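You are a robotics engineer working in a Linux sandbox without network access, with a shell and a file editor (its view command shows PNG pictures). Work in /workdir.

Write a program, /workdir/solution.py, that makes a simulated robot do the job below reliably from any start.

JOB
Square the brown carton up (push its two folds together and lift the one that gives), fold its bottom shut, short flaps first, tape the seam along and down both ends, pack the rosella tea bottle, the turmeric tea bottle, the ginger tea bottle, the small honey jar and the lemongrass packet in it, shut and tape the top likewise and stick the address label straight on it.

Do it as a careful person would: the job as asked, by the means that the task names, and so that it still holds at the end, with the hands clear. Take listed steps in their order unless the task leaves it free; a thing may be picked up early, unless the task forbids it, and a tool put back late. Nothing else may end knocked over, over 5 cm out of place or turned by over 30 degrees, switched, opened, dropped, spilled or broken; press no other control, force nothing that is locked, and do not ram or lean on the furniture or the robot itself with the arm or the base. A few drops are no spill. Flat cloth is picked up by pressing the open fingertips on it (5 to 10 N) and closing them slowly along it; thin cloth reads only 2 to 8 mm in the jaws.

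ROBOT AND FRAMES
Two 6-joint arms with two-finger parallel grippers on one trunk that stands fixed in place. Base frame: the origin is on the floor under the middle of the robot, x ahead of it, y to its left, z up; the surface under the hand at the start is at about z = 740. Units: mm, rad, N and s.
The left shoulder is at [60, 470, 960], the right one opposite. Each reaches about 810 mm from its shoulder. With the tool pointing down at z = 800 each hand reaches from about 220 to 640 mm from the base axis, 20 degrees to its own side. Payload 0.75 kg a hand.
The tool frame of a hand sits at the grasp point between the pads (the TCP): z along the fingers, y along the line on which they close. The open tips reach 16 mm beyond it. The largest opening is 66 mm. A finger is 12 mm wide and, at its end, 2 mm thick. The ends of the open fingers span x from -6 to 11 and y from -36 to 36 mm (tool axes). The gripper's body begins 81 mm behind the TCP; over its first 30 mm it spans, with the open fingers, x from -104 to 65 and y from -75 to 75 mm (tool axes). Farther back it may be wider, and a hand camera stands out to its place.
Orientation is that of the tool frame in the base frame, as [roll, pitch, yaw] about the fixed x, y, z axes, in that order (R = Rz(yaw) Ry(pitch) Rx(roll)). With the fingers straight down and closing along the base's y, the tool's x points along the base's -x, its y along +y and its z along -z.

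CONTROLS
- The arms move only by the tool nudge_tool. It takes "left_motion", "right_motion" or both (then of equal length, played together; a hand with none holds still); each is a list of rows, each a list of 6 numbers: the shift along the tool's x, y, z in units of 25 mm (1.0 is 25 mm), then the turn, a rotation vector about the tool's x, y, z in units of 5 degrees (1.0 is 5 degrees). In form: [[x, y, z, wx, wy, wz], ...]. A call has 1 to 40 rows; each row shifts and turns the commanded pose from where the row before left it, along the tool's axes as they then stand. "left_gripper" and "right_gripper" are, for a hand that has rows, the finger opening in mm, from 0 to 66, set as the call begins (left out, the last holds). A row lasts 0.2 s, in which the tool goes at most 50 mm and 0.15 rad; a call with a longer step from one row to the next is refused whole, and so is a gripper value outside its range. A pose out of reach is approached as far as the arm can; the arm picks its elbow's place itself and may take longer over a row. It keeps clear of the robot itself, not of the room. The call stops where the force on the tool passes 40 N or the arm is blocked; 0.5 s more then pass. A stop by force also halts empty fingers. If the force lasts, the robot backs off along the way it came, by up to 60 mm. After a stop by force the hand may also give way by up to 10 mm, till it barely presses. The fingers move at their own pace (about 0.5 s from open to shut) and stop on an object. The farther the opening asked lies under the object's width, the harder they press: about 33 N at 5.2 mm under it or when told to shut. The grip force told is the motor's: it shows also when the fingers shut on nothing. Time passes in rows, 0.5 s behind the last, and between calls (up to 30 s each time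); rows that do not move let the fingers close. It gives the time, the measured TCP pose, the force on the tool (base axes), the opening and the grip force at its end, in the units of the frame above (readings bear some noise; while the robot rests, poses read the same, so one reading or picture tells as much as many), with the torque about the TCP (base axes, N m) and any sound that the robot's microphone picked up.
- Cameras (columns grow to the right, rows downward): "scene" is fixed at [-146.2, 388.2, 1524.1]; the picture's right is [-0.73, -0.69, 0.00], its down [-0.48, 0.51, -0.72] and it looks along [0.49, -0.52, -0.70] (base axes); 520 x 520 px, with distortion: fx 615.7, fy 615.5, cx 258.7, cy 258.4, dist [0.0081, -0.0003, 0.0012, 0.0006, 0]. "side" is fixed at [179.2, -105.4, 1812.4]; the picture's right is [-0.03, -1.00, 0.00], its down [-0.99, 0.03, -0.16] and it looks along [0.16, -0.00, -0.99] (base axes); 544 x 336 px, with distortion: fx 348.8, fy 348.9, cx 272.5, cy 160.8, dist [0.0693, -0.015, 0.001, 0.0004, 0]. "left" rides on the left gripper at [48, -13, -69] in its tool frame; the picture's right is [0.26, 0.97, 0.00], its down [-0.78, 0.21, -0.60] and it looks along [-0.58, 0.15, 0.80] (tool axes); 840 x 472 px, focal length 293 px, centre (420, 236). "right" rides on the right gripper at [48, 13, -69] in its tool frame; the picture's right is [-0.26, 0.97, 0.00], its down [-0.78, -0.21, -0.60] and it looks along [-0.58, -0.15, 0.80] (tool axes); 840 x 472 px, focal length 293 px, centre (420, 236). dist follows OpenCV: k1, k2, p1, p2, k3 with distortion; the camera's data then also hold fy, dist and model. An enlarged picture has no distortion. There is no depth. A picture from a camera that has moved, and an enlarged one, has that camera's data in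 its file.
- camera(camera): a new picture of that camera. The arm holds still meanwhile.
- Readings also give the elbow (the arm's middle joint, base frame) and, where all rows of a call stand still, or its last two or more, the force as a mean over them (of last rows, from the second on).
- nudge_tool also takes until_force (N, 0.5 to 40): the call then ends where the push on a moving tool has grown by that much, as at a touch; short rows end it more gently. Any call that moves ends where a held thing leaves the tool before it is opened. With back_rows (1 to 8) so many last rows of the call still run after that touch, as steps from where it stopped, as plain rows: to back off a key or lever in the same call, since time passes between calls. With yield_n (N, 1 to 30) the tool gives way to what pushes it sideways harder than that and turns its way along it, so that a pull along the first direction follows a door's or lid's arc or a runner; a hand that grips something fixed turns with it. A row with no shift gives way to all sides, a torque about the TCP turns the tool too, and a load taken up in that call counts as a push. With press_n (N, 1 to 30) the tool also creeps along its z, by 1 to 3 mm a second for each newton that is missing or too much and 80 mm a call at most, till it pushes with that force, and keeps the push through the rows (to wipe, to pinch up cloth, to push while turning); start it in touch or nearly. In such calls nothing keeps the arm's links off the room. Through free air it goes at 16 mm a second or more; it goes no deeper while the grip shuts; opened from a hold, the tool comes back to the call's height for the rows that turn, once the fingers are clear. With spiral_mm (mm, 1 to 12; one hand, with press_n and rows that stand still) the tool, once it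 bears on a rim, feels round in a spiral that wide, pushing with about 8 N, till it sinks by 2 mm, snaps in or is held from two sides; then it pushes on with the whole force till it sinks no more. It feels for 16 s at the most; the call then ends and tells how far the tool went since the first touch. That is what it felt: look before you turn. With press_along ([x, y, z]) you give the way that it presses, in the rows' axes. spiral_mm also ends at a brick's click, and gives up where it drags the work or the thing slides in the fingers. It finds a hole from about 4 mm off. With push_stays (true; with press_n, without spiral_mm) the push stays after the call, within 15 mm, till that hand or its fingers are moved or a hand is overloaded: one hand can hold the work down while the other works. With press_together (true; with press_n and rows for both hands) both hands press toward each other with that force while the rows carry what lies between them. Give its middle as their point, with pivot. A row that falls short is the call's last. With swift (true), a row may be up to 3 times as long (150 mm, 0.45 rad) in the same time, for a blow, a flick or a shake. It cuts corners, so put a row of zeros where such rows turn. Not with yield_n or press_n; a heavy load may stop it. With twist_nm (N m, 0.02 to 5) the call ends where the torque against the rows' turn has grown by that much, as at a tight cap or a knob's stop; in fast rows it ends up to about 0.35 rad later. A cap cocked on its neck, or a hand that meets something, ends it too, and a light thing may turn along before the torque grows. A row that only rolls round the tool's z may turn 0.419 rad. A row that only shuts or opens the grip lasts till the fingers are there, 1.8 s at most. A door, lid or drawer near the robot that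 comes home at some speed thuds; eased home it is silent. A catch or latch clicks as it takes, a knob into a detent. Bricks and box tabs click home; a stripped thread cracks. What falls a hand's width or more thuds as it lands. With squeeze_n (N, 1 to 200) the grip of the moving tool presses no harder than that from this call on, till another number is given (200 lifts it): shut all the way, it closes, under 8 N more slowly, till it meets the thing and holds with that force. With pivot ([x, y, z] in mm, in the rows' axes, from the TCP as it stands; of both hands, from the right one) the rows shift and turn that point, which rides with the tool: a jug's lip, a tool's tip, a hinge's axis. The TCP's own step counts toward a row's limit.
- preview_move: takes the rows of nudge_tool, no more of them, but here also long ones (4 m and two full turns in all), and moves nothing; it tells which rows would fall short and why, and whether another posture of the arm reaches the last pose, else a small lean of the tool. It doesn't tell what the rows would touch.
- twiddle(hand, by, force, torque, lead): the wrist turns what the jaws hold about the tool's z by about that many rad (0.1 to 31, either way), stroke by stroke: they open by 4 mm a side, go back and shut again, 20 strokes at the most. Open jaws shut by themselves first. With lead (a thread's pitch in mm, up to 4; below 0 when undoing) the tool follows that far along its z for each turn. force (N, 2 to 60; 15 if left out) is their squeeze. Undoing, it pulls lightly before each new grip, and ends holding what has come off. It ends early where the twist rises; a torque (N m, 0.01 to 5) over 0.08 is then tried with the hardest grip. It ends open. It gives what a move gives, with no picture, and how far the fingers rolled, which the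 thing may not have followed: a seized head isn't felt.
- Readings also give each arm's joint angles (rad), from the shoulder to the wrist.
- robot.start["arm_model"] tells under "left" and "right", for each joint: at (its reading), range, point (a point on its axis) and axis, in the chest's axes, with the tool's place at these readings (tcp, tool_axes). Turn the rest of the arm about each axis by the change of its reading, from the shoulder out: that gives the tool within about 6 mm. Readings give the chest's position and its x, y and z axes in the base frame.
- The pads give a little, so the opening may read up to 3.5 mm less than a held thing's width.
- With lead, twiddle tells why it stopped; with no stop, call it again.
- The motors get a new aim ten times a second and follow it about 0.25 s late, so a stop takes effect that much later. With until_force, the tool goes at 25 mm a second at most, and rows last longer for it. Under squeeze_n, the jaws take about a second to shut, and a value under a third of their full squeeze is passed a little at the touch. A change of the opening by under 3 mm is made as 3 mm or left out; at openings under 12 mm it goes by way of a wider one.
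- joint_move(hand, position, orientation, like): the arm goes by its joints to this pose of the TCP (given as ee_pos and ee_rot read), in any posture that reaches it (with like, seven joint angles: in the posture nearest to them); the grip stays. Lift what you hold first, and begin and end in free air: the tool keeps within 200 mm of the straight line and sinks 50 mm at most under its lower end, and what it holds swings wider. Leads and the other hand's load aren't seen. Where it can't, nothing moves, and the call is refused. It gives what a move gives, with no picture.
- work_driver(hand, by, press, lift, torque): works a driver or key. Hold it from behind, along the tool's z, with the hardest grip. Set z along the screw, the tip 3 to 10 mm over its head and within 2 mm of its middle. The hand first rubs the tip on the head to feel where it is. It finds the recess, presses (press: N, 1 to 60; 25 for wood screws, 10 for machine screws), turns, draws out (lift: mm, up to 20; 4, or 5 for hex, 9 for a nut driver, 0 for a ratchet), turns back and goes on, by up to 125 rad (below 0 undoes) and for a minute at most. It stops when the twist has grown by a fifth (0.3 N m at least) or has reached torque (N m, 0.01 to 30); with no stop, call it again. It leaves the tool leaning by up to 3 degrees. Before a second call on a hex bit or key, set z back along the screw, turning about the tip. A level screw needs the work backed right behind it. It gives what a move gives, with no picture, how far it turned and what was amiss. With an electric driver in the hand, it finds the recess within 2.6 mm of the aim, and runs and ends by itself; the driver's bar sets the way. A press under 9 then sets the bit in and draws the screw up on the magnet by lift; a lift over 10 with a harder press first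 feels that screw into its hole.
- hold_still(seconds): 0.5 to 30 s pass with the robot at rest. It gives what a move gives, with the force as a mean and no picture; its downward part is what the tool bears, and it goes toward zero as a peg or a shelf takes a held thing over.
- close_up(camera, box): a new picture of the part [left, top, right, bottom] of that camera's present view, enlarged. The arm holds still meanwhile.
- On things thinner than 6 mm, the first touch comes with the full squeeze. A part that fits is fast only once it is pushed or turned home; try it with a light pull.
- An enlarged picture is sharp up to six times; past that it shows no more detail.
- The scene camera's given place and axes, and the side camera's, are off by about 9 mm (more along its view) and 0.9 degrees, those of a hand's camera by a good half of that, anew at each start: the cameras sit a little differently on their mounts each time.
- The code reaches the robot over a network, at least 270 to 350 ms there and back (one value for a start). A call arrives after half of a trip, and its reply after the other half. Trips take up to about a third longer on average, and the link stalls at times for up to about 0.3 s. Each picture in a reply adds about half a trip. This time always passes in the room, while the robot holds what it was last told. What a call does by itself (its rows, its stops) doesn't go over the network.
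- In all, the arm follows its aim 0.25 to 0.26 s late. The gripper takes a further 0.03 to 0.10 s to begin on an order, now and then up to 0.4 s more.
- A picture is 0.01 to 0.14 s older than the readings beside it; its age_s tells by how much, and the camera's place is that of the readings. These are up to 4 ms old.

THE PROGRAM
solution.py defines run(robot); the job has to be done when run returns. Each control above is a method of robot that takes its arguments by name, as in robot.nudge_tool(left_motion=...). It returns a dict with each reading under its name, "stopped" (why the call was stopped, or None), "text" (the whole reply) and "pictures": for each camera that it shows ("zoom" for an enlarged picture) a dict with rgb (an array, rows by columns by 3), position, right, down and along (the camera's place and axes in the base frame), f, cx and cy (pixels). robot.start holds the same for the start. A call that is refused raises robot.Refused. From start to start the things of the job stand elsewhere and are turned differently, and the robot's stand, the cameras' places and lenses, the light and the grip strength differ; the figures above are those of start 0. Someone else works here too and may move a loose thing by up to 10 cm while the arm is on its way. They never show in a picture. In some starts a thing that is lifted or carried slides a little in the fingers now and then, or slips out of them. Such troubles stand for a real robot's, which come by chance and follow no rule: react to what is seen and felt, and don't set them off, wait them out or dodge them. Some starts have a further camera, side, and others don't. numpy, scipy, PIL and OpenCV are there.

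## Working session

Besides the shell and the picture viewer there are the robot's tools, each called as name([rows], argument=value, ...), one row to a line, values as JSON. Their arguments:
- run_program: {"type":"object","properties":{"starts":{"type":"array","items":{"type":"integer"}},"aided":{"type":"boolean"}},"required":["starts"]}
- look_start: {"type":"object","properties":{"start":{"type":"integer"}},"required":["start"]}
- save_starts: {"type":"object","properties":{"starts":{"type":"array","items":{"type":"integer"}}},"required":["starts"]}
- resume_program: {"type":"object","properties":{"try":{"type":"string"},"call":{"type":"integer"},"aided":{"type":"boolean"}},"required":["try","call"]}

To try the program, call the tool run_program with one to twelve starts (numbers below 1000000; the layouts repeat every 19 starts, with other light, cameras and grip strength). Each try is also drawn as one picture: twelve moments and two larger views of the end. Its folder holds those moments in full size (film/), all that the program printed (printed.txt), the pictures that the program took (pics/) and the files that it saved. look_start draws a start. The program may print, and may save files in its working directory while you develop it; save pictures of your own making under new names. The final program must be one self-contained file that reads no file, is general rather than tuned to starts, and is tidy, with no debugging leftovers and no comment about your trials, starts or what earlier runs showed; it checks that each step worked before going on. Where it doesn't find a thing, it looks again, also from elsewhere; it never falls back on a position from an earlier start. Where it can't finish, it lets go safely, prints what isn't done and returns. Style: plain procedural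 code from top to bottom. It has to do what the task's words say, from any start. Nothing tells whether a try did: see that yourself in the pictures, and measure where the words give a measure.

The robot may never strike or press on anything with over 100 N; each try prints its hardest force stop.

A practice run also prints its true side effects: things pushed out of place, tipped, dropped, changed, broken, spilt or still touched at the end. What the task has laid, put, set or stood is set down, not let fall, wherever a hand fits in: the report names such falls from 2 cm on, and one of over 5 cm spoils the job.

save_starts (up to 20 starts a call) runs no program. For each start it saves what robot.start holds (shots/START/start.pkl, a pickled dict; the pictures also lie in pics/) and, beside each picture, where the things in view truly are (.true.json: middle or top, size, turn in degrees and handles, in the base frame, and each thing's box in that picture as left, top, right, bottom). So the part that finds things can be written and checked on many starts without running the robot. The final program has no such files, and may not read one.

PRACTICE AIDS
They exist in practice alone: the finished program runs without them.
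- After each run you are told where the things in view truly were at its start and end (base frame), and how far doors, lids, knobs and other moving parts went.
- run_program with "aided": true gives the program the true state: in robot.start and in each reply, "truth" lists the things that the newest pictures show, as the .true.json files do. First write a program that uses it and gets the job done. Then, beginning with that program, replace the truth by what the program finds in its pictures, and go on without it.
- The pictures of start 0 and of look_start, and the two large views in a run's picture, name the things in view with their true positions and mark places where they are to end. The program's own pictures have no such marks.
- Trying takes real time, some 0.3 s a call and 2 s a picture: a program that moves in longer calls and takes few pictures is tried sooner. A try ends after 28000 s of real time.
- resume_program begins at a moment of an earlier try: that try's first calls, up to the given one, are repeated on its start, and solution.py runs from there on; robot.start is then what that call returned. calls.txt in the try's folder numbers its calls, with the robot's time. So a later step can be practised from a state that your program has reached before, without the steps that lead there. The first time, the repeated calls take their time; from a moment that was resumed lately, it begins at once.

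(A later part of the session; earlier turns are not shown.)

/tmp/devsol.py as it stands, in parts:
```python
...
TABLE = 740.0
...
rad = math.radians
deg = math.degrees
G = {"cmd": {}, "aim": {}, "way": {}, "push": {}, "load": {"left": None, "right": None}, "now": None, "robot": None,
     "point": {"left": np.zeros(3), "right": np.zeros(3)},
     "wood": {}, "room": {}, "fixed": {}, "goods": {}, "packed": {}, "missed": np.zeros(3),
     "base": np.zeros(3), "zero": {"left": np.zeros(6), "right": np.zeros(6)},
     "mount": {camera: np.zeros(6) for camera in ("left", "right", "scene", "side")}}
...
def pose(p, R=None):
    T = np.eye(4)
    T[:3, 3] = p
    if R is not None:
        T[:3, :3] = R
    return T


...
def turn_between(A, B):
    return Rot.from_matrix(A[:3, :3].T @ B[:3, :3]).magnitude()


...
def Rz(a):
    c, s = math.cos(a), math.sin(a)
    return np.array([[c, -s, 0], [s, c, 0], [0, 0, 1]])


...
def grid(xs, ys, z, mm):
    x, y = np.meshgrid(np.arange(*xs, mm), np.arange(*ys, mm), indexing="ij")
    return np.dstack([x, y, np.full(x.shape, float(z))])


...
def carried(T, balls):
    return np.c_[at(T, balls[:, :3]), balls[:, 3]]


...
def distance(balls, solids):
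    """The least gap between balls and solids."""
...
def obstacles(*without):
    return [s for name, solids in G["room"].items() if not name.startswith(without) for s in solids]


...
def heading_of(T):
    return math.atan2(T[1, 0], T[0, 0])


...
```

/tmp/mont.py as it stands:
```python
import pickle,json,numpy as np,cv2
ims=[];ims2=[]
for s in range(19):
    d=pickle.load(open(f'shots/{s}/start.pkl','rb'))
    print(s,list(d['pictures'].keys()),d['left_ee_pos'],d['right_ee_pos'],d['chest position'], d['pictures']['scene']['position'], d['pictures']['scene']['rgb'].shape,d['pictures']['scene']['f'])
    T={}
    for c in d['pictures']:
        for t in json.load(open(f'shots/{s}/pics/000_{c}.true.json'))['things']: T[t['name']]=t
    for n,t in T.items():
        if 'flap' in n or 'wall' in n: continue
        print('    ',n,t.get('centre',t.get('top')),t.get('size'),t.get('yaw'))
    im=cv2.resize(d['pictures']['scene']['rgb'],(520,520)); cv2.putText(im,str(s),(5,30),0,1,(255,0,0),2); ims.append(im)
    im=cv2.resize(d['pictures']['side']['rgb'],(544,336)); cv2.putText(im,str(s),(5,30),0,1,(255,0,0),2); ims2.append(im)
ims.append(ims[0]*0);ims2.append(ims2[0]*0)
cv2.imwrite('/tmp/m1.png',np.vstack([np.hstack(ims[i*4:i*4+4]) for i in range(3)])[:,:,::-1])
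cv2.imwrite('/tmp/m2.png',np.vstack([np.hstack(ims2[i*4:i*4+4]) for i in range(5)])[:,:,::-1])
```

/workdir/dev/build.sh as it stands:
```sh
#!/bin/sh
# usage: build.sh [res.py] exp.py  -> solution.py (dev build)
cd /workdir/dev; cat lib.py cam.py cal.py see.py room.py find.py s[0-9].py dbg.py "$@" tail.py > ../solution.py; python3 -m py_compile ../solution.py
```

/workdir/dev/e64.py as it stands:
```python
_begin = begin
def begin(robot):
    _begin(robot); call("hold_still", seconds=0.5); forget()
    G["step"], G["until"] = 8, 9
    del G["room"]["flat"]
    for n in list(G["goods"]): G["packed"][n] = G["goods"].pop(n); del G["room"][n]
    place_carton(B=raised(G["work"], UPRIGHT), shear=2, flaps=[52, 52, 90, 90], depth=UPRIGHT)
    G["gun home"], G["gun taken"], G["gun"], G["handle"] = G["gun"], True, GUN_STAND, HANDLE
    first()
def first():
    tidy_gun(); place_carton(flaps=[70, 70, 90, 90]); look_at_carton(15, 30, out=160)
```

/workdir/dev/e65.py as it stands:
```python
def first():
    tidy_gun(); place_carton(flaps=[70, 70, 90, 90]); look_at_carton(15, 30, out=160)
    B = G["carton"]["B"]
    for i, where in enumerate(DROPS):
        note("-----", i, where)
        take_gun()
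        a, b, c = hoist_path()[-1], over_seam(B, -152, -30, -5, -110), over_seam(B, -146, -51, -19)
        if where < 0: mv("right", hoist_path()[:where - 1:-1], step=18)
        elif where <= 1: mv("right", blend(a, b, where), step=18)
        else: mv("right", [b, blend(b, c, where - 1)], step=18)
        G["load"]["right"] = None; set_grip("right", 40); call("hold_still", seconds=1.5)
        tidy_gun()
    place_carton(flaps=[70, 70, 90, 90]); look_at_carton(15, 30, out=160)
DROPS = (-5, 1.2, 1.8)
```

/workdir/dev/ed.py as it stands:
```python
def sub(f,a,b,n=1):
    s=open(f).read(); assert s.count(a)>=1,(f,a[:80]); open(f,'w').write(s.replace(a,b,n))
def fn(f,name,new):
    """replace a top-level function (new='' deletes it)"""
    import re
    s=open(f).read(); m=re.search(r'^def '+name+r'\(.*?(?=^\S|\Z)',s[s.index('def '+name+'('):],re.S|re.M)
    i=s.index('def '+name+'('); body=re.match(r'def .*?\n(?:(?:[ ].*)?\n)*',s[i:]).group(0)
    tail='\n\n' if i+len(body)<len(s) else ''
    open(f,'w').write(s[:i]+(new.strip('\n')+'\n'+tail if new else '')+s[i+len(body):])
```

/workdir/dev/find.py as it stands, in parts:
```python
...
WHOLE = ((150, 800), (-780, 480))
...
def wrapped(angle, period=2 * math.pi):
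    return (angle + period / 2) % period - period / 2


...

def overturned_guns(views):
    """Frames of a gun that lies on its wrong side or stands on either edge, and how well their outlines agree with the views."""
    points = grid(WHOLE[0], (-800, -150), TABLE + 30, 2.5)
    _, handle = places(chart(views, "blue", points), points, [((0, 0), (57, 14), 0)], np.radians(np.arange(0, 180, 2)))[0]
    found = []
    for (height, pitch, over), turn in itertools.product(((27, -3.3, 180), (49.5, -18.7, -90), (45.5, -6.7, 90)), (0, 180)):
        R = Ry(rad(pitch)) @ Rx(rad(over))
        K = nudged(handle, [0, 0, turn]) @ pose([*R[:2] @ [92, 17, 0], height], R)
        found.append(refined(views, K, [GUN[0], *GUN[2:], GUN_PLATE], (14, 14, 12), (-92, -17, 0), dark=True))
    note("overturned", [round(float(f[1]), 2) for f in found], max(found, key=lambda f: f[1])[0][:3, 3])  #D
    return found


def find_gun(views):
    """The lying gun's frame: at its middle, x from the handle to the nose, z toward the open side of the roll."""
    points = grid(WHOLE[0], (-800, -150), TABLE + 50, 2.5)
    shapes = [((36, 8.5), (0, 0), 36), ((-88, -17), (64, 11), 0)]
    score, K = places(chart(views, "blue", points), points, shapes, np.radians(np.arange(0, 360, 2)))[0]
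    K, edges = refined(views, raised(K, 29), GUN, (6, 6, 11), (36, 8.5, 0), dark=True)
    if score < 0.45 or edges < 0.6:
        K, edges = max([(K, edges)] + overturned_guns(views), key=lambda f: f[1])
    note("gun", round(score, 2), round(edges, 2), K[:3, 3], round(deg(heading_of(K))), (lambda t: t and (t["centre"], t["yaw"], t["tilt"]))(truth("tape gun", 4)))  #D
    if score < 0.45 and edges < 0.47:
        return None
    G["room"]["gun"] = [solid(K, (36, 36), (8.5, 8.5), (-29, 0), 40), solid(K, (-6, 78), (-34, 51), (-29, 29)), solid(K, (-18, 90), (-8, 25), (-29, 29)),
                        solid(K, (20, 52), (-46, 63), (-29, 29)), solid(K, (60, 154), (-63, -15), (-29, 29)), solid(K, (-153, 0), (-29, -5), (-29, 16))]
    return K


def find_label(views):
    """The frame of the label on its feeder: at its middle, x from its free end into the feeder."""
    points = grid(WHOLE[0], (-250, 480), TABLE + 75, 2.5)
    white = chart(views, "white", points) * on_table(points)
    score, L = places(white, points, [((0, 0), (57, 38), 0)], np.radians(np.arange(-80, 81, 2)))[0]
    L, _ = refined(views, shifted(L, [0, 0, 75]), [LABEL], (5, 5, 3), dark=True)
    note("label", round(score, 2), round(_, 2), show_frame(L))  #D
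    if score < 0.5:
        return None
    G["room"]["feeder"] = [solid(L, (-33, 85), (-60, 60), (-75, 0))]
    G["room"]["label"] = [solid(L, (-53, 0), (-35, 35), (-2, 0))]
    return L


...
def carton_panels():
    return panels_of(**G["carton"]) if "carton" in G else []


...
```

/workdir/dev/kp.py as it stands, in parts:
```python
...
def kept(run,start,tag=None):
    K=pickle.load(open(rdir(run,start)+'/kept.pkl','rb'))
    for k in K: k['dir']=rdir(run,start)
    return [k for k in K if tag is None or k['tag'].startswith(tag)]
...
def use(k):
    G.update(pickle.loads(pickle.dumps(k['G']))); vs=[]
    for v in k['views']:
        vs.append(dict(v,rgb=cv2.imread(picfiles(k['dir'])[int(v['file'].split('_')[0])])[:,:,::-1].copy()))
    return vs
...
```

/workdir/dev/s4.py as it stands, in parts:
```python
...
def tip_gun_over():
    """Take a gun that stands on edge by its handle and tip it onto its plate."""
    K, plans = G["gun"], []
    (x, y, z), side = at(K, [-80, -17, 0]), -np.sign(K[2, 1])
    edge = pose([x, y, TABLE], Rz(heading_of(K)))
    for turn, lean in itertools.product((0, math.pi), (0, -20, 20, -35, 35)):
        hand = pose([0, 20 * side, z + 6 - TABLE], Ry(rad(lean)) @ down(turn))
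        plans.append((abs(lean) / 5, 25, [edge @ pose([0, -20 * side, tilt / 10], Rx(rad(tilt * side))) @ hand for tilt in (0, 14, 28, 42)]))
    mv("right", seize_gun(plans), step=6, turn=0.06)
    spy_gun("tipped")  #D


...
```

```bash
cd /workdir/dev; grep -E "^(-----|gun 0|drag gun|TROUB|FAIL|CRASH|carton|taped|label seen|END|==)" ../runs/113_start131/log.txt | cut -c1-150 | head -70
```

```text
gun 0.72 0.71 [ 697.3 -465.9  769. ] 150 (array([ 699.1, -465.5,  769. ]), 150.0, 0)
TROUBLE the tape gun lies where the hand cannot take it
gun 0.69 0.7 [ 697.6 -465.7  769. ] 150 (array([ 699.1, -465.5,  769. ]), 150.0, 0)
drag gun [-298.  -54.    0.] 16 3
gun 0.86 0.69 [ 439.3 -504.9  769. ] 149 (array([ 440.1, -505.6,  769. ]), 149.0, 0)
gun 0.85 0.73 [ 371.4 -492.2  769. ] 13 (array([ 372.1, -493.6,  769. ]), 13.0, 0)
gun 0.67 0.63 [ 466.9 -595.3  769. ] 32 (array([ 467.1, -596.6,  769. ]), 32.0, 0)
carton 0.50 #159 (351,-159,68) shear 4 flaps [ 55  52  91 101] | off [ 49.3 147.3   5.5] yaw -0.2 th 89 [51.8, 51.7, 97.3, 88.1]
----- 0 -5
gun 0.26 0.49 [ 384.1 -555.3  767. ] 95 (array([ 386.1, -557.6,  767. ]), 95.0, 176)
gun 0.85 0.73 [ 352.8 -494.7  769. ] 12 (array([ 353.1, -495.7,  769. ]), 12.0, 0)
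gun 0.67 0.63 [ 466.1 -595.1  769. ] 32 (array([ 467.1, -596.6,  769. ]), 32.0, 0)
----- 1 1.2
gun 0.37 0.44 [517.6 -57.4 785.5] 100 (array([ 499. , -211.6,  789. ]), -100.0, 90)
gun 0.37 0.42 [517.  -60.5 785.5] 96 (array([ 499. , -211.6,  789. ]), -100.0, 90)
gun 0.29 0.39 [517.1 -61.5 785.5] 96 (array([ 499. , -211.6,  789. ]), -100.0, 90)
gun 0.28 0.35 [516.6 -58.9 785.5] 96 (array([ 499. , -211.6,  789. ]), -100.0, 90)
gun 0.26 0.41 [ 499.1 -221.6  789.5] -99 (array([ 499. , -211.6,  789. ]), -100.0, 90)
CRASH ['first()', 'tidy_gun()', 'look_for_gun()', 'G["gun"] = sought(find_gun, "tape gun", [picture("right")] + views_of(G["gun"][:3, 3], 280, ()))', 
END 249 2269 MB 278
```

```bash
cd /workdir/dev; ls ../runs/113_start131/pics/*.png | sed 's/.*\///' | sort -n | tail -7 | sed 's/.png//; s/^/pics\//' | xargs ./mont.py -r 113 -c 4 -w 380; sed -n '/^def refined/,/^def /p;/^def fit(/,/^def /p;/^def chart/,/^def /p;/^def places/,/^def /p;/^def carton_panels/,/^def /p' see.py find.py; grep -n "^def " see.py; grep overturned ../runs/113_start131/log.txt | tail -5
```

```text
['/workdir/runs/113_start131'] 7
def chart(views, colour, points):
    """How much the points of a level plane show that colour, over all views in which no arm hides them."""
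    total, weights = 0, 1e-4
    for view in views:
        c = sampled(view, tint(view), points)
        ray = view["T"][:3, 3] - points
        weight = np.isfinite(c[..., 0]) * np.where(is_robot(c), 0.1, 1) * ray[..., 2] ** 2 / (ray ** 2).sum(-1)
        total, weights = total + weight * COLOURS[colour](*np.nan_to_num(c).transpose(2, 0, 1)), weights + weight
    return (total / weights).astype(np.float32)


def filled(views, points, panels=()):
def places(values, points, shapes, yaws=(0,), number=1, allowed=True):
    """The best places (score, frame) for shapes that are high in a chart and low round it."""
    mm = points[1, 0, 0] - points[0, 0, 0]
    n = int(max(math.hypot(*np.abs(c) + h) + r + 12 for c, h, r in shapes) / mm)
    x, y = np.mgrid[-n:n + 1, -n:n + 1] * mm
    scores = []
    for yaw in yaws:
        u, v = x * math.cos(yaw) + y * math.sin(yaw), y * math.cos(yaw) - x * math.sin(yaw)
        kernel = 0
        for shape in shapes:
            d = beyond(u, v, *shape)
            inner, outer = (d < 0) & (d > -25), (d > 2) & (d < 12)
            kernel = kernel + (inner / inner.sum() - outer / outer.sum()) / len(shapes)
        scores.append(cv2.filter2D(values, -1, kernel, borderType=cv2.BORDER_REPLICATE))
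    score, turn, found = np.max(scores, 0) * allowed, np.argmax(scores, 0), []
    for _ in range(number):
        i = np.unravel_index(score.argmax(), score.shape)
        found.append((float(score[i]), pose([*points[i][:2], TABLE], Rz(yaws[turn[i]]))))
        score[np.linalg.norm(points - points[i], axis=-1) < 32] = 0
    return found


def block(xs, ys, zs):
def fit(views, model, spans, panels=None, dark=False):
    """The numbers, within their spans, that lay a model's outlines on the views' edges, and how well (0 to 1)."""
    x, spans, score = np.zeros(len(spans)), np.array(spans, float), 0
    steps = np.stack(np.meshgrid(*[np.linspace(-1, 1, (41, 21, 13, 7, 5)[len(x) - 1])] * len(x)), -1).reshape(-1, len(x))
    images = [tint(view) for view in views]
    for image in [] if dark else images:
        robot = cv2.erode(is_robot(image).astype(np.uint8), np.ones((5, 5), np.uint8))
        image[cv2.dilate(robot, np.ones((11, 11), np.uint8)) > 0] = math.nan
    for share in (1, 0.4, 0.15, 0.06):
        reach = int(4 + 2.5 * share * spans.max())
        found = [profiles(view, image, model, x, reach, panels(x) if panels else []) for view, image in zip(views, images)]
        strength, shifts = np.vstack([f[0] for f in found]), np.vstack([f[1] for f in found])
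        if len(strength) < 10:
            return x, 0
        blur = max(0.3, share * np.abs(shifts * spans).mean(0).max() * (steps[1] - steps[0]).max())
        index = np.clip(np.rint(2 * (shifts @ (steps * spans * share).T + reach)).astype(int), 0, 4 * reach)
        scores = np.take_along_axis(cv2.GaussianBlur(strength, (6 * int(blur) + 3, 1), blur), index, 1).mean(0)
        x, score = x + steps[scores.argmax()] * spans * share, scores.max()
    return x, score


def sharpest(views, point, number=20):
def refined(views, T, parts, spans, pivot=(0, 0, 0), **options):
    """A thing's frame, shifted and turned about a point of its own till its outline fits the views best; and how well."""
    def moved(x):
        return nudged(T @ pose(pivot), x) @ inv(pose(pivot))

    views = sharpest(views, at(T, np.vstack(parts).mean(0)))
    if not views:
        return T, 0
    x, score = fit(views, lambda x: [at(moved(x), part) for part in parts], spans, **options)
    return moved(x), score


# Each kind: colour of its top, size, width in the jaws in each attitude, depth and force of the grip, outline.
GOODS = {
    "jar": {"colour": "gold", "half": (0, 0), "radius": 25, "height": 64, "widths": (49, 50), "depth": 6, "squeeze": 22,
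            "top": drum((0, 0), 23, (53, 63)), "body": [drum((0, 0), 25, (1, 46))]},
    "packet": {"colour": "green", "half": (40, 22.5), "radius": 0, "height": 60, "widths": (45, 45, 60), "depth": 6, "squeeze": 7.5,
               "top": block((-40, 40), (-22.5, 22.5), (0, 60)), "body": []},
    "bottle": {"colour": "white", "half": (0, 0), "radius": 20, "height": 111, "widths": (30, 39), "depth": 4, "squeeze": 22,
               "top": drum((0, 0), 15.2, (95, 110.5)), "body": [drum((0, 0), 19.5, (1, 78))]},
}
SLOTS = [block(xs, (-41.2, -36.8), (11.5,)) for xs in ((67, 139), (-139, -67))]
GUN = [drum((36, 8.5), 54, (-23, 24.5)), drum((36, 8.5), 36, (26, 26.5)), drum((141.5, -50.5), 12, (-26, 26)), block((-153, -24), (-28, -6), (-14, 14))]
GUN_PLATE = np.array([(x, y, -29.0) for x, y in ((-40, -32), (-40, 22), (66, 22), (143, -47), (137, -55))])
LABEL = block((-57, 57), (-38, 38), (0,))
PLATFORM = np.array([[50, -800, 833], [170, -800, 833], [50, 500, 833], [170, 500, 833]])
WHOLE = ((150, 800), (-780, 480))


def heading_of(T):
def carton_panels():
    return panels_of(**G["carton"]) if "carton" in G else []


def pinned(views, kind, T, span=4, whole=False):
3:def tint(view):
9:def sampled(view, image, points):
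15:def grid(xs, ys, z, mm):
20:def learn_wood(views):
28:def ramp(value, none, full):
42:def is_robot(c):
46:def chart(views, colour, points):
57:def filled(views, points, panels=()):
66:def beyond(u, v, centre, half, radius=0):
72:def places(values, points, shapes, yaws=(0,), number=1, allowed=True):
94:def block(xs, ys, zs):
98:def drum(centre, radius, zs):
103:def nudged(T, x):
108:def hidden(eye, points, panels):
120:def profiles(view, image, model, x, reach, panels):
146:def fit(views, model, spans, panels=None, dark=False):
167:def sharpest(views, point, number=20):
174:def refined(views, T, parts, spans, pivot=(0, 0, 0), **options):
overturned [0.43, 0.3, 0.36, 0.37, 0.44, 0.33] [517.6 -57.4 785.5]
overturned [0.4, 0.3, 0.38, 0.36, 0.42, 0.32] [517.  -60.5 785.5]
overturned [0.37, 0.3, 0.35, 0.33, 0.39, 0.31] [517.1 -61.5 785.5]
overturned [0.35, 0.3, 0.33, 0.33, 0.35, 0.31] [516.6 -58.9 785.5]
overturned [0.34, 0.29, 0.33, 0.41, 0.35, 0.3] [ 499.1 -221.6  789.5]
```

View /tmp/a.png

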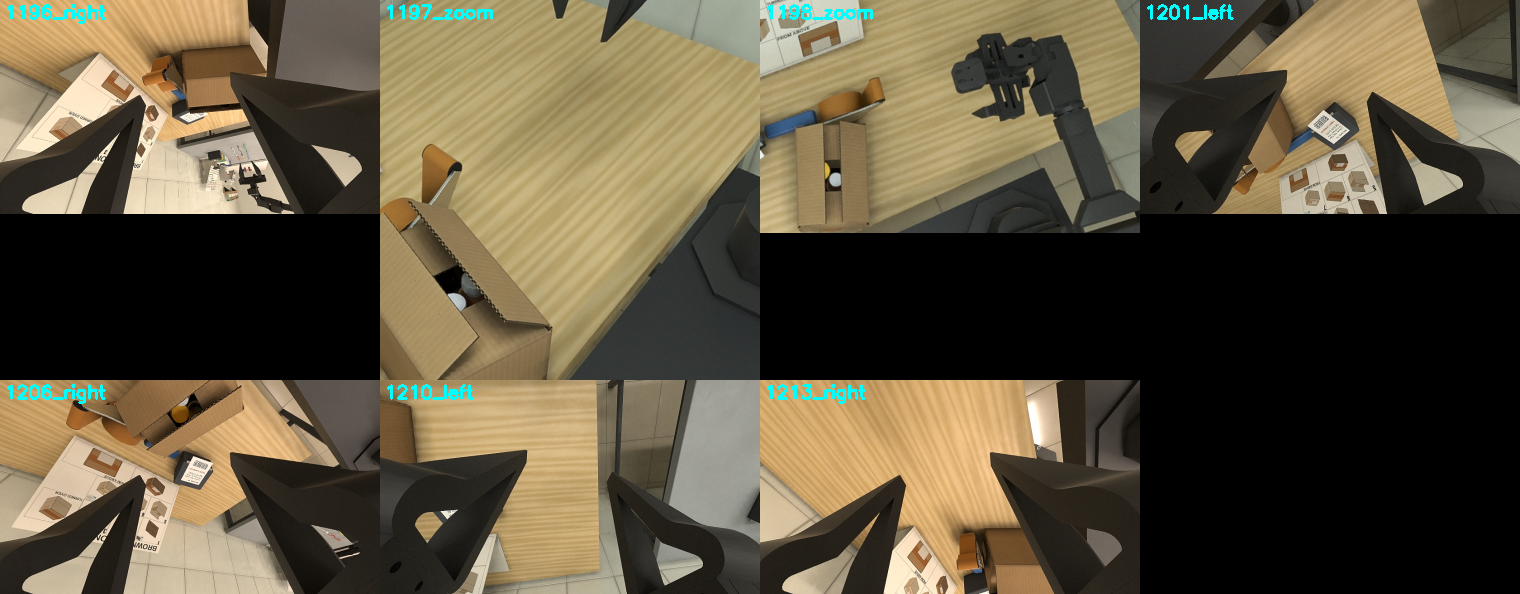

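```bash
cd /workdir/dev; cat kp.py; sed -n '/^def keep/,/^def /p' dbg.py; sed -n '/^def hidden/,/^def fit(/p;/^def sharpest/,/^def refined/p' see.py; cat t28.py; ls -la ../runs/{096,097,098,099,100,101,102,112,113}_*/kept.pkl
```

```text
"""load the program's modules and the kept views of a try"""
import sys,pickle,glob,os,time
_M='lib cam cal see room find'.split()+[os.path.basename(f)[:-3] for f in sorted(glob.glob('/workdir/dev/s[0-9].py'))]
for _f in _M: exec(compile(open(f'/workdir/dev/{_f}.py').read(),_f,'exec'))
np.set_printoptions(precision=2,suppress=True,linewidth=200)
def note(*a): print(*[round(float(x),2) if isinstance(x,(float,np.floating)) else x for x in a])
keep=st=cs=audit_goods=audit_carton=lambda *a,**k:0
def show_frame(T): return f"({T[0,3]:.1f},{T[1,3]:.1f},{deg(math.atan2(-T[0,1],T[1,1])):.1f})"
def rdir(run,start): return glob.glob(f'/workdir/runs/{run:03d}_start{start}')[0]
def kept(run,start,tag=None):
    K=pickle.load(open(rdir(run,start)+'/kept.pkl','rb'))
    for k in K: k['dir']=rdir(run,start)
    return [k for k in K if tag is None or k['tag'].startswith(tag)]
import functools
@functools.lru_cache(None)
def picfiles(d):
    ns=[r['n'] for r in pickle.load(open(d+'/rec.pkl','rb')) if r['name'] in('camera','close_up')]
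    fs=sorted(glob.glob(d+'/pics/*.png'),key=lambda f:int(os.path.basename(f).split('_')[0]))
    return dict(zip(ns[::-1],fs[::-1]))
def use(k):
    G.update(pickle.loads(pickle.dumps(k['G']))); vs=[]
    for v in k['views']:
        vs.append(dict(v,rgb=cv2.imread(picfiles(k['dir'])[int(v['file'].split('_')[0])])[:,:,::-1].copy()))
    return vs
def show(ims,c=3,f='/tmp/a.png'):
    ims=[i if i.dtype==np.uint8 else (np.clip(i,0,1)*255).astype(np.uint8) for i in ims]
    h=max(i.shape[0] for i in ims); w=max(i.shape[1] for i in ims)
    ims=[np.pad(i if i.ndim==3 else np.dstack([i]*3),((0,h-i.shape[0]),(0,w-i.shape[1]),(0,0))) for i in ims]
    c=min(c,len(ims)); ims+=[ims[0]*0]*(-len(ims)%c)
    cv2.imwrite(f,np.vstack([np.hstack(ims[i:i+c]) for i in range(0,len(ims),c)])[:,:,::-1])
def outline(v,parts,col=(0,255,0)):
    im=v['rgb'].copy() if 'im' not in v else v['im']
    for p in parts: cv2.polylines(im,[cv2.convexHull((project(v,p)*8).astype(np.int32))],True,col,1,cv2.LINE_AA,3)
    return im
truth=lambda *a,**k:None
def keep(tag, views):
    KEPT.append({"tag": tag, "n": G["n"], "views": [{k: v for k, v in w.items() if k not in ("rgb", "tint")} for w in views], "G": state(), "truth": truth(age=6)})
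def st(tag="", hands=("left", "right")):
def hidden(eye, points, panels):
    """Which points lie behind one of the panels (rectangles given by their corners)."""
    out = np.zeros(len(points), bool)
    for a, b, c, _ in panels:
        normal = unit(np.cross(b - a, c - a))
        t = ((a - eye) @ normal) / ((points - eye) @ normal + 1e-9)
        hit = eye + t[:, None] * (points - eye) - a
        u, v = hit @ (b - a) / ((b - a) @ (b - a)), hit @ (c - a) / ((c - a) @ (c - a))
        out |= (t > 0) & ((1 - t) * np.linalg.norm(points - eye, axis=1) > 8) & (np.abs(u - 0.5) < 0.52) & (np.abs(v - 0.5) < 0.52)
    return out


def profiles(view, image, model, x, reach, panels):
    """Edge strength across the outlines of a model's convex parts, and how its numbers shift them (mm)."""
    eye, first, spots = view["T"][:3, 3], 0, []
    for part in model(x):
        d = (part - eye) @ axes(part.mean(0) - eye, (1, 0.1, 0.01))
        hull = cv2.convexHull((d[:, :2] / np.maximum(d[:, 2:], 1)).astype(np.float32), returnPoints=False)[:, 0]
        for a, b in zip(hull, np.roll(hull, -1)):
            n = math.ceil(np.linalg.norm(part[a] - part[b]) / 8)
            spots += [(first + a, first + b, (k + 0.5) / n) for k in range(n)]
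        first += len(part)
    a, b, t = np.array(spots).T
    ends = [(c[a.astype(int)], c[b.astype(int)]) for c in (np.vstack(model(x + d)) for d in [0, *np.eye(len(x)) * 0.1])]
    P, *moved = [A + (B - A) * t[:, None] for A, B in ends]
    along = ends[0][1] - ends[0][0]
    along /= np.linalg.norm(along, axis=1, keepdims=True)
    across = np.cross(along, P - eye)
    across /= np.linalg.norm(across, axis=1, keepdims=True)
    lines = P[:, None] + across[:, None] * np.arange(-reach - 2, reach + 2.1, 0.5)[:, None]
    c = np.mean([sampled(view, image, lines + along[:, None] * s) for s in np.linspace(-3, 3, 7)], 0)
    c = cv2.GaussianBlur(c, (5, 1), 1)
    strength = np.linalg.norm(c[:, 6:-2] - c[:, 2:-6], axis=-1)
    seen = np.isfinite(strength[:, 2 * reach]) & ~hidden(eye, P, panels)
    shifts = np.array([((M - P) * across).sum(1) / 0.1 for M in moved]).T
    return np.nan_to_num(strength / (strength + 0.12))[seen], shifts[seen]


def fit(views, model, spans, panels=None, dark=False):
def sharpest(views, point, number=20):
    """The views that show a point largest."""
    sizes = [view["K"][0, 0] / at(inv(view["T"]), point)[2] for view in views]
    shown = [np.all(np.abs(project(view, point)[::-1] / view["size"] - 0.5) < 0.48) for view in views]
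    return [views[i] for i in np.argsort(sizes)[::-1] if shown[i] and sizes[i] > 0][:number]


def refined(views, T, parts, spans, pivot=(0, 0, 0), **options):
exec(open('/workdir/dev/kp.py').read())
R=pickle.load(open(rdir(100,109)+'/rec.pkl','rb'))
for j,r in enumerate(R):
    if (r['n']>756 or 701<r['n']<708) and 'left_ee_pos' in r['reply']:
        G.update(next(x['G'] for x in R[j::-1] if 'G' in x)); G['now']=r['reply']; T=tool('right')
        t=next((t for t in r['reply'].get('truth',[]) if 'gun' in t['name']),None)
        print(r['n'],T[:3,3].round(),G['now']['right_contact_force'],G['now']['right_finger_gap'],t and (at(inv(T),at(G['frame'],t['handles'][0])).round(),t['tilt']),str(r['reply']['stopped'])[:90])
-rw-r--r-- 1 agent agent 100583 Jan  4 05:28 ../runs/096_start109/kept.pkl
-rw-r--r-- 1 agent agent 144675 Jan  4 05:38 ../runs/097_start109/kept.pkl
-rw-r--r-- 1 agent agent 332156 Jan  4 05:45 ../runs/098_start109/kept.pkl
-rw-r--r-- 1 agent agent 663831 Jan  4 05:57 ../runs/099_start109/kept.pkl
-rw-r--r-- 1 agent agent 116698 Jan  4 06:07 ../runs/100_start109/kept.pkl
-rw-r--r-- 1 agent agent 167799 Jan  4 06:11 ../runs/101_start109/kept.pkl
-rw-r--r-- 1 agent agent 348510 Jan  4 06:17 ../runs/102_start109/kept.pkl
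-rw-r--r-- 1 agent agent 850818 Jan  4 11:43 ../runs/112_start131/kept.pkl
-rw-r--r-- 1 agent agent 272916 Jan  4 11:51 ../runs/113_start131/kept.pkl
```

```bash
cd /workdir/dev; cat > t30.py <<'E'
exec(open('/workdir/dev/kp.py').read())
L=[]
def note(*a): L.append(a)
for run,s in ((98,109),(99,109),(102,109),(112,131),(113,131))+tuple((int(a),131) for a in sys.argv[1:]):
    for k in kept(run,s,'tape gun'):
        T=k['truth']; t=next((t for t in (T.values() if isinstance(T,dict) else T or []) if 'gun' in t['name']),None)
        if t is None: continue
        if t['tilt']<3 and abs(t['yaw']-20)<25 and t['centre'][1]<-450: continue
        vs=use(k); L.clear(); K=find_gun(vs); g=L[-1]
        print(run,k['n'],len(vs),np.round(t['centre']),t['yaw'],t['tilt'],'|',g[1],g[2],'off',round(np.linalg.norm(g[3]-t['centre'])),round(deg(wrapped(rad(g[4]-t['yaw'])))),'NONE' if K is None else '', L[0][1] if len(L)>1 else '')
E
python3 t30.py > /tmp/g0.txt; python3 - <<'E'
import sys; sys.path.insert(0,'/workdir/dev')
from ed import *
sub('find.py','grid(WHOLE[0], (-800, -150), TABLE + 30, 2.5)','grid((150, 900), (-800, 40), TABLE + 30, 2.5)')
sub('find.py','grid(WHOLE[0], (-800, -150), TABLE + 50, 2.5)','grid((150, 900), (-800, 40), TABLE + 50, 2.5)')
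sub('find.py','(14, 14, 12), (-92, -17, 0), dark=True))','(14, 14, 12), (-92, -17, 0), dark=True, panels=lambda x: carton_panels()))')
sub('find.py','(6, 6, 11), (36, 8.5, 0), dark=True)','(6, 6, 11), (36, 8.5, 0), dark=True, panels=lambda x: carton_panels())')
E
python3 t30.py > /tmp/g1.txt; paste -d'\n' <(sed 's/\[0\.[0-9, .]*\]$//' /tmp/g0.txt) <(sed 's/.*|/        new |/' /tmp/g1.txt)
```

```text
99 457 3 [ 341. -610.  769.] -30.8 0 | 0.83 0.71 off 3 0  
        new | 0.83 0.71 off 3 0  
99 468 3 [ 341. -611.  769.] -30.8 0 | 0.83 0.71 off 4 0  
        new | 0.83 0.71 off 4 0  
99 482 3 [ 331. -623.  769.] -29.8 0 | 0.84 0.66 off 3 0  
        new | 0.84 0.66 off 3 0  
99 495 3 [ 331. -624.  769.] -29.8 0 | 0.84 0.66 off 4 1  
        new | 0.84 0.66 off 4 1  
99 508 3 [ 332. -624.  769.] -29.8 0 | 0.83 0.67 off 4 2  
        new | 0.83 0.67 off 4 2  
99 585 3 [ 336. -603.  767.] 96.2 176 | 0.31 0.57 off 3 0  
        new | 0.31 0.57 off 3 0  [0.57, 0.24, 0.33, 0.21, 0.38, 0.3]
99 621 3 [ 546. -503.  769.] 101.2 0 | 0.82 0.74 off 2 1  
        new | 0.82 0.74 off 2 1  
99 659 3 [ 551. -624.  769.] 49.2 0 | 0.72 0.76 off 4 0  
        new | 0.72 0.76 off 4 0  
99 697 3 [ 330. -578.  789.] 31.2 90 | 0.41 0.64 off 3 -1  
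        new | 0.41 0.64 off 3 -1  [0.35, 0.37, 0.64, 0.39, 0.47, 0.35]
99 707 3 [ 350. -656.  789.] 3.2 90 | 0.64 0.61 off 4 -2  
        new | 0.64 0.61 off 4 -2  [0.35, 0.43, 0.38, 0.61, 0.34, 0.42]
99 722 3 [ 351. -657.  789.] 3.2 90 | 0.64 0.6 off 5 -2  
        new | 0.64 0.6 off 5 -2  [0.37, 0.44, 0.39, 0.6, 0.35, 0.43]
99 736 3 [ 352. -657.  789.] 3.2 90 | 0.63 0.54 off 6 -3  
        new | 0.63 0.54 off 6 -3  [0.37, 0.44, 0.38, 0.54, 0.34, 0.43]
99 750 3 [ 353. -658.  789.] 3.2 90 | 0.64 0.61 off 5 -1  
        new | 0.64 0.61 off 5 -1  [0.37, 0.45, 0.37, 0.61, 0.34, 0.43]
99 764 3 [ 354. -658.  789.] 3.2 90 | 0.65 0.52 off 7 -3  
        new | 0.65 0.52 off 7 -3  [0.37, 0.44, 0.36, 0.52, 0.34, 0.42]
102 418 3 [ 437. -671.  769.] 46.2 0 | 0.68 0.71 off 3 0  
        new | 0.68 0.71 off 3 0  
102 492 3 [ 330. -615.  789.] 43.2 90 | 0.43 0.6 off 4 -1  
        new | 0.43 0.6 off 4 -1  [0.37, 0.29, 0.6, 0.29, 0.38, 0.29]
102 542 3 [ 344. -539.  789.] 28.2 90 | 0.41 0.62 off 4 -1  
        new | 0.41 0.62 off 4 -1  [0.34, 0.41, 0.62, 0.34, 0.45, 0.35]
112 91 3 [ 699. -466.  769.] 150.0 0 | 0.72 0.71 off 1 0  
        new | 0.74 0.71 off 1 0  
112 109 3 [ 440. -507.  769.] 148.0 0 | 0.86 0.69 off 1 0  
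        new | 0.86 0.69 off 1 0  
112 172 3 [ 486. -242.  769.] -117.0 0 | 0.62 0.58 off 1 0  
        new | 0.77 0.71 off 1 1  
112 188 3 [ 403. -530.  769.] -121.0 0 | 0.79 0.64 off 1 1  
        new | 0.79 0.64 off 1 1  
112 243 3 [ 463. -365.  769.] -139.0 0 | 0.83 0.7 off 1 1  
        new | 0.83 0.75 off 1 1  
112 298 3 [ 572. -517.  767.] 174.0 176 | 0.26 0.5 off 2 0  
        new | 0.26 0.5 off 2 0  [0.0, 0.5, 0.0, 0.31, 0.0, 0.3]
112 354 3 [ 602. -539.  769.] 119.0 0 | 0.85 0.69 off 1 0  
        new | 0.85 0.69 off 1 0  
112 370 3 [ 423. -501.  769.] 151.0 0 | 0.87 0.71 off 1 0  
        new | 0.87 0.71 off 1 0  
112 425 3 [ 635. -231.  789.] -95.0 90 | 0.33 0.55 off 2 2  
        new | 0.27 0.55 off 3 2  [0.36, 0.34, 0.28, 0.55, 0.32, 0.38]
112 442 3 [ 560. -275.  769.] -73.0 0 | 0.8 0.7 off 1 0  
        new | 0.82 0.73 off 1 0  
112 459 3 [ 414. -518.  769.] -94.0 0 | 0.78 0.65 off 1 0  
        new | 0.78 0.65 off 1 0  
112 514 3 [ 595. -257.  811.] 168.0 38 | 0.58 0.42 off 44 -2  
        new | 0.58 0.42 off 44 -3  [0.34, 0.22, 0.38, 0.24, 0.36, 0.2]
112 531 3 [ 586. -277.  769.] 163.0 0 | 0.78 0.68 off 1 0  
        new | 0.78 0.71 off 1 1  
112 548 3 [ 516. -392.  769.] 154.0 0 | 0.81 0.65 off 1 1  
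        new | 0.81 0.71 off 1 1  
112 563 3 [ 412. -479.  769.] -161.0 0 | 0.81 0.73 off 1 1  
        new | 0.81 0.73 off 1 1  
112 619 3 [ 456. -607.  789.] 49.0 90 | 0.42 0.47 off 5 -2  
        new | 0.42 0.47 off 5 -2  [0.32, 0.25, 0.47, 0.28, 0.31, 0.26]
112 671 3 [ 577. -126.  769.] -125.0 0 | 0.34 0.52 off 65 122  
        new | 0.81 0.69 off 0 0  
112 688 3 [ 461. -385.  769.] -87.0 0 | 0.77 0.63 off 1 0  
        new | 0.77 0.69 off 0 0  
112 703 3 [ 398. -528.  769.] -82.0 0 | 0.84 0.64 off 1 1  
        new | 0.84 0.64 off 1 1  
113 91 3 [ 699. -466.  769.] 150.0 0 | 0.72 0.71 off 2 0  
        new | 0.74 0.71 off 2 0  
113 99 3 [ 699. -466.  769.] 150.0 0 | 0.69 0.7 off 1 0  
        new | 0.77 0.7 off 1 0  
113 116 3 [ 440. -506.  769.] 149.0 0 | 0.86 0.69 off 1 0  
        new | 0.86 0.69 off 1 0  
113 180 3 [ 386. -558.  767.] 95.0 176 | 0.26 0.49 off 3 0  
        new | 0.26 0.49 off 3 0  [0.49, 0.23, 0.31, 0.23, 0.33, 0.23]
113 234 3 [ 499. -212.  789.] -100.0 90 | 0.37 0.44 off 155 -160 NONE 
        new | 0.37 0.6 off 2 1  [0.42, 0.33, 0.39, 0.6, 0.52, 0.34]
113 237 4 [ 499. -212.  789.] -100.0 90 | 0.37 0.42 off 152 -164 NONE 
        new | 0.34 0.59 off 2 1  [0.41, 0.35, 0.39, 0.59, 0.43, 0.35]
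113 242 5 [ 499. -212.  789.] -100.0 90 | 0.29 0.39 off 151 -164 NONE 
        new | 0.28 0.59 off 2 1  [0.38, 0.35, 0.36, 0.59, 0.42, 0.35]
113 246 6 [ 499. -212.  789.] -100.0 90 | 0.28 0.35 off 154 -164 NONE 
        new | 0.27 0.59 off 2 1  [0.33, 0.35, 0.33, 0.59, 0.36, 0.35]
113 249 7 [ 499. -212.  789.] -100.0 90 | 0.26 0.41 off 10 1 NONE 
        new | 0.27 0.6 off 2 1  [0.34, 0.34, 0.33, 0.6, 0.35, 0.35]
```

```bash
cd /workdir/dev; cat > t31.py <<'E'
exec(open('/workdir/dev/kp.py').read())
L=[]
def note(*a): L.append(a)
src=open('/workdir/dev/bak109/find.py').read(); i=src.index('def overturned_guns'); j=src.index('def find_label')
exec(src[i:j].replace('overturned_guns','old_over').replace('find_gun','old_gun'))
out=[]; lay=set()
for d in sorted(glob.glob('/workdir/runs/08[236]_*'))[int(sys.argv[1])::2]:
    run,s=map(int,os.path.basename(d).split('_start'))
    if not os.path.exists(d+'/kept.pkl') or not glob.glob(d+'/pics/*.png'): continue
    for k in kept(run,s,'tape gun'):
        vs=use(k); G.setdefault('missed',np.zeros(3)); L.clear(); K=find_gun(vs); g=L[-1]; O=old_gun(vs); o=L[-1]; lay.add(s%19)
        out.append((g[1],g[2]))
        if K is None or O is None or np.abs(K-O).max()>0.7 or turn_between(K,O)>0.012: print(run,s,k['n'],g[1:5],o[1:5])
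print(len(out),sorted(lay),np.min(out,0),np.median(out,0))
E
(timeout 550 python3 t31.py 0 > /tmp/h0.txt 2>&1 & timeout 550 python3 t31.py 1 > /tmp/h1.txt 2>&1; wait); cat /tmp/h0.txt /tmp/h1.txt | cut -c1-220 | head -30
```

```text
82 3 76 (0.67, np.float32(0.68), array([ 470.21, -558.46,  769.  ]), 26) (0.67, np.float32(0.62), array([ 470.24, -557.75,  769.  ]), 26)
83 13 76 (0.66, np.float32(0.5), array([ 546.86, -637.63,  769.  ]), 18) (0.66, np.float32(0.48), array([ 547.35, -637.02,  769.  ]), 17)
86 46 77 (0.65, np.float32(0.59), array([ 466.79, -573.49,  769.  ]), 22) (0.65, np.float32(0.54), array([ 467.65, -573.66,  769.  ]), 22)
56 [0, 3, 5, 6, 7, 8, 10, 12, 13, 14, 15, 16, 18] [0.51 0.5 ] [0.75 0.68]
51 [1, 2, 4, 6, 7, 9, 11, 12, 13, 14, 16, 17, 18] [0.6  0.49] [0.72 0.65]
```

```bash
cd /workdir/dev; python3 - <<'E'
import sys; sys.path.insert(0,'/workdir/dev')
from ed import *
sub('s4.py','''    edge = pose([x, y, TABLE], Rz(heading_of(K)))
''','''    edge = pose([x, y, TABLE], Rz(heading_of(K)))
    room = distance(carried(edge, np.array([[116, -75 * side, 29, 54]])), obstacles("gun", "table"))
''')
sub('s4.py','plans.append((abs(lean) / 5, 25, [edge','plans.append((abs(lean) / 5, room, [edge')
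E
sed -i 's/^DROPS = .*/DROPS = (1.2, 0.4, 1.8, -2, 0.9)/' e65.py; ./build.sh res131.py e64.py e65.py
```

```text
(no output)
```

resume_program(try="109_start131", call=978, aided=true)

```text
start 131: the program ran to its end; ended at 2567 s after 299 calls; force stops 2, the hardest at 43 N; side effects: none; picture: runs/114_start131/film.png
truly, at the start (base frame, mm): brown carton middle [336.0, -263.0, 742.0], turned -84.0 degrees; rosella tea bottle middle [276.0, -86.0, 795.0], turned -95.0 degrees; brown carton inside top [276.0, -270.0, 818.0], turned -84.0 degrees; turmeric tea bottle middle [338.0, -82.0, 795.0], turned -69.0 degrees; ginger tea bottle middle [443.0, 211.0, 795.0], turned 154.0 degrees; small honey jar middle [336.0, 137.0, 772.0], turned 136.0 degrees; lemongrass packet middle [389.0, 43.0, 770.0], turned -93.0 degrees; address label middle [509.0, 12.0, 815.0], turned -78.0 degrees; brown carton left wall middle [332.0, -228.0, 748.0], turned to 2.0 degrees (shut 90.0, open 0.0); label feeder middle [534.0, 17.0, 777.0], turned -78.0 degrees; brown carton left top flap middle [431.0, -217.0, 748.0], turned to 0.0 degrees (shut 90.0, open 0.0); brown carton left bottom flap middle [232.0, -239.0, 748.0], turned to 0.0 degrees (shut 90.0, open 0.0); brown carton front top flap middle [439.0, -252.0, 742.0], turned to 0.0 degrees (shut 90.0, open 0.0); brown carton front bottom flap middle [232.0, -275.0, 742.0], turned to 0.0 degrees (shut 90.0, open 0.0); brown carton back wall middle [352.0, -412.0, 751.0], turned to 178.0 degrees (shut 90.0, open 0.0); brown carton back top flap middle [455.0, -401.0, 751.0], turned to 0.0 degrees (shut 90.0, open 0.0)
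truly, at the end (base frame, mm): brown carton middle [313.0, -225.0, 807.0], turned 155.0 degrees; rosella tea bottle middle [336.0, -161.0, 799.0], turned -21.0 degrees; ginger tea bottle middle [337.0, -206.0, 799.0], turned -14.0 degrees; small honey jar middle [377.0, -141.0, 778.0], turned 22.0 degrees; address label middle [509.0, 12.0, 815.0], turned -78.0 degrees; blue tape gun middle [612.0, -311.0, 817.0], turned 151.0 degrees; brown carton front top flap middle [326.0, -198.0, 897.0], turned to 51.8 degrees (shut 90.0, open 0.0); brown carton left top flap middle [411.0, -187.0, 864.0], turned to 97.3 degrees (shut 90.0, open 0.0)
truly, parts that move: brown carton left wall turns from 90 (shut) to 0 (open) degrees: 2 at the start, 2 to 88.7 on the way, 88.7 at the end; brown carton left top flap turns from 90 (shut) to 0 (open) degrees: 0 at the start, 0 to 97.3 on the way, 97.3 at the end; brown carton left bottom flap turns from 90 (shut) to 0 (open) degrees: 0 at the start, 0 to 89.7 on the way, 89.7 at the end; brown carton front top flap turns from 90 (shut) to 0 (open) degrees: 0 at the start, 0 to 51.8 on the way, 51.8 at the end; brown carton front bottom flap turns from 90 (shut) to 0 (open) degrees: 0 at the start, 0 to 90 on the way, 90 at the end; brown carton back wall turns from 90 (shut) to 0 (open) degrees: 178 at the start, 91.3 to 178 on the way, 91.3 at the end; brown carton back top flap turns from 90 (shut) to 0 (open) degrees: 0 at the start, 0 to 51.7 on the way, 51.7 at the end; brown carton right top flap turns from 90 (shut) to 0 (open) degrees: 88.1 at the start, 88 to 88.1 on the way, 88 at the end
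```

```bash
cd /workdir/dev; grep -E "^(-----|gun 0|drag gun|tipped|TROUB|FAIL|CRASH|carton|taped|label seen|END|==)" ../runs/114_start131/log.txt | cut -c1-150 | tail -n +8 | head -70
```

```text
carton 0.48 #158 (354,-163,67) shear 3 flaps [ 51  55  93 104] | off [ 54.8 142.6   5.5] yaw -0.6 th 89 [51.8, 51.7, 97.3, 88.1]
----- 0 1.2
gun 0.21 0.54 [ 638.  -484.2  789.5] 136 (array([ 640.1, -484.6,  789. ]), 136.0, 90)
TROUBLE the tape gun lies where the hand cannot take it
gun 0.23 0.55 [ 638.6 -483.3  789.5] 137 (array([ 640.1, -484.6,  789. ]), 136.0, 90)
drag gun [-239.  -37.   -0.] 5 15
gun 0.3 0.58 [ 540.3 -509.4  767. ] 76 (array([ 538.1, -509.6,  767. ]), 76.0, 175)
TROUBLE a move was stopped (stopped in row 4 (right hand): the force on the tool passed its limit at 40 N (the readings are from after the stop); the 
gun 0.85 0.73 [ 366.5 -492.   769. ] 13 (array([ 366.1, -492.6,  769. ]), 13.0, 0)
gun 0.67 0.63 [ 468.1 -596.4  769. ] 32 (array([ 468.1, -597.6,  769. ]), 32.0, 0)
----- 1 0.4
gun 0.23 0.51 [ 647.2 -451.6  789.5] 168 (array([ 649.1, -451.6,  789. ]), 168.0, 90)
TROUBLE the tape gun lies where the hand cannot take it
gun 0.2 0.51 [ 647.2 -451.5  789.5] 168 (array([ 649.1, -451.6,  789. ]), 168.0, 90)
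drag gun [-247.  -69.   -0.] 5 15
gun 0.2 0.5 [ 651.7 -460.2  789.5] 161 (array([ 653.1, -460.6,  789. ]), 161.0, 90)
TROUBLE the tape gun lies where the hand cannot take it
gun 0.18 0.49 [ 652.1 -459.6  789.5] 162 (array([ 653.1, -460.6,  789. ]), 161.0, 90)
drag gun [-252.  -60.   -0.] 6 15
gun 0.27 0.49 [ 522.7 -519.4  767. ] 78 (array([ 523.1, -519.6,  767. ]), 78.0, 176)
TROUBLE a move was stopped (stopped in row 4 (right hand): the force on the tool passed its limit at 43 N (the readings are from after the stop); the 
gun 0.85 0.73 [ 367.6 -491.3  769. ] 13 (array([ 368.1, -492.6,  769. ]), 13.0, 0)
gun 0.66 0.63 [ 465.7 -596.6  769. ] 33 (array([ 466.1, -598.6,  769. ]), 33.0, 0)
----- 2 1.8
gun 0.42 0.56 [ 621.3 -315.8  789.5] 152 (array([ 614. , -312.6,  817. ]), 151.0, 90)
TROUBLE the tape gun lies where the hand cannot take it
gun 0.23 0.32 [ 883.  -533.   785.5] -43 (array([ 614. , -312.6,  817. ]), 151.0, 90)
gun 0.19 0.4 [ 636.4 -324.9  789.5] 152 (array([ 614. , -312.6,  817. ]), 151.0, 90)
gun 0.17 0.39 [ 630.9 -321.6  789.5] 152 (array([ 614. , -312.6,  817. ]), 151.0, 90)
gun 0.17 0.39 [ 630.9 -321.6  789.5] 152 (array([ 614. , -312.6,  817. ]), 151.0, 90)
gun 0.19 0.37 [ 634.3 -323.9  785.5] 150 (array([ 614. , -312.6,  817. ]), 151.0, 90)
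CRASH ['first()', 'tidy_gun()', 'look_for_gun()', 'G["gun"] = sought(find_gun, "tape gun", [picture("right")] + views_of(G["gun"][:3, 3], 280, ()))', 
END 382 2566 MB 326
```

```bash
cd /workdir/dev; grep -B5 "passed its limit" ../runs/114_start131/log.txt | cut -c1-130; echo; grep -A4 "^plan" ../runs/112_start131/log.txt ../runs/113_start131/log.txt | grep -A1 "across" | cut -d- -f2- | cut -c1-110 | grep -v "^$\|^-$" | head -24; ls ../runs/114_start131/pics/*.png | sed 's/.*\///' | sort -n | tail -7 | head -5| sed 's/.png//; s/^/pics\//' | xargs ./mont.py -r 114 -c 5 -w 300
```

```text
gun 0.3 0.58 [ 540.3 -509.4  767. ] 76 (array([ 538.1, -509.6,  767. ]), 76.0, 175)
plan 2.3 46
gun gripped #208 t=2163 |r [ 495 -613  760] e=[-1  0 -2] F=[ 3 -1  2] g=21.6
across #210 t=2178 |r [ 473 -487 1058] e=[-1 -1  1] F=[ 9 -1 -2] g=21.6
     gun [ 484.1 -467.6  940. ] 8.0 79
TROUBLE a move was stopped (stopped in row 4 (right hand): the force on the tool passed its limit at 40 N (the readings are from a
--
gun 0.27 0.49 [ 522.7 -519.4  767. ] 78 (array([ 523.1, -519.6,  767. ]), 78.0, 176)
plan 2.2 46
gun gripped #309 t=2396 |r [ 482 -626  761] e=[ 0 -1 -1] F=[-1  1  1] g=21.9
across #311 t=2411 |r [ 473 -488 1057] e=[-1 -1  0] F=[ 8 -1 -3] g=21.6
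     gun [ 484.1 -467.6  937. ] 7.0 80
TROUBLE a move was stopped (stopped in row 4 (right hand): the force on the tool passed its limit at 43 N (the readings are from a

across #116 t=1963 |r [ 472 -487 1058] e=[-2 -1  1] F=[ 9  0 -2] g=21.9
     gun [ 511.1 -460.6  947. ] 9.0 78
across #196 t=2154 |r [ 473 -488 1058] e=[-1 -2  0] F=[ 9 -1 -1] g=21.9
     gun [ 518.1 -459.6  949. ] 10.0 75
across #251 t=2296 |r [ 473 -487 1058] e=[-1  0  1] F=[ 9 -1 -2] g=21.9
     gun [ 517.1 -457.6  950. ] 11.0 74
across #306 t=2430 |r [ 474 -486 1059] e=[1 0 1] F=[ 9 -1 -1] g=21.6
     gun [ 488.1 -465.6  936. ] 9.0 79
across #377 t=2607 |r [ 472 -486 1058] e=[-1  0  1] F=[ 8 -1 -1] g=21.9
     gun [ 507.1 -461.6  945. ] 7.0 81
across #467 t=2825 |r [ 473 -488 1057] e=[-1 -1  0] F=[ 9  0 -2] g=21.9
     gun [ 521.1 -459.6  946. ] 9.0 73
across #571 t=3072 |r [ 473 -488 1055] e=[ 0 -1 -2] F=[ 9 -2 -2] g=21.6
     gun [ 513.1 -461.6  945. ] 9.0 78
across #711 t=3412 |r [ 472 -487 1057] e=[-1 -1 -1] F=[ 8 -1 -2] g=21.9
     gun [ 514.1 -460.6  942. ] 10.0 77
across #123 t=1973 |r [ 472 -486 1058] e=[-2  1  1] F=[ 9 -1 -1] g=21.9
     gun [ 511.1 -458.6  947. ] 9.0 77
across #187 t=2130 |r [ 474 -487 1059] e=[0 0 2] F=[ 9 -1 -1] g=21.6
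     gun [ 482.1 -467.6  944. ] 7.0 82
['/workdir/runs/114_start131'] 5
```

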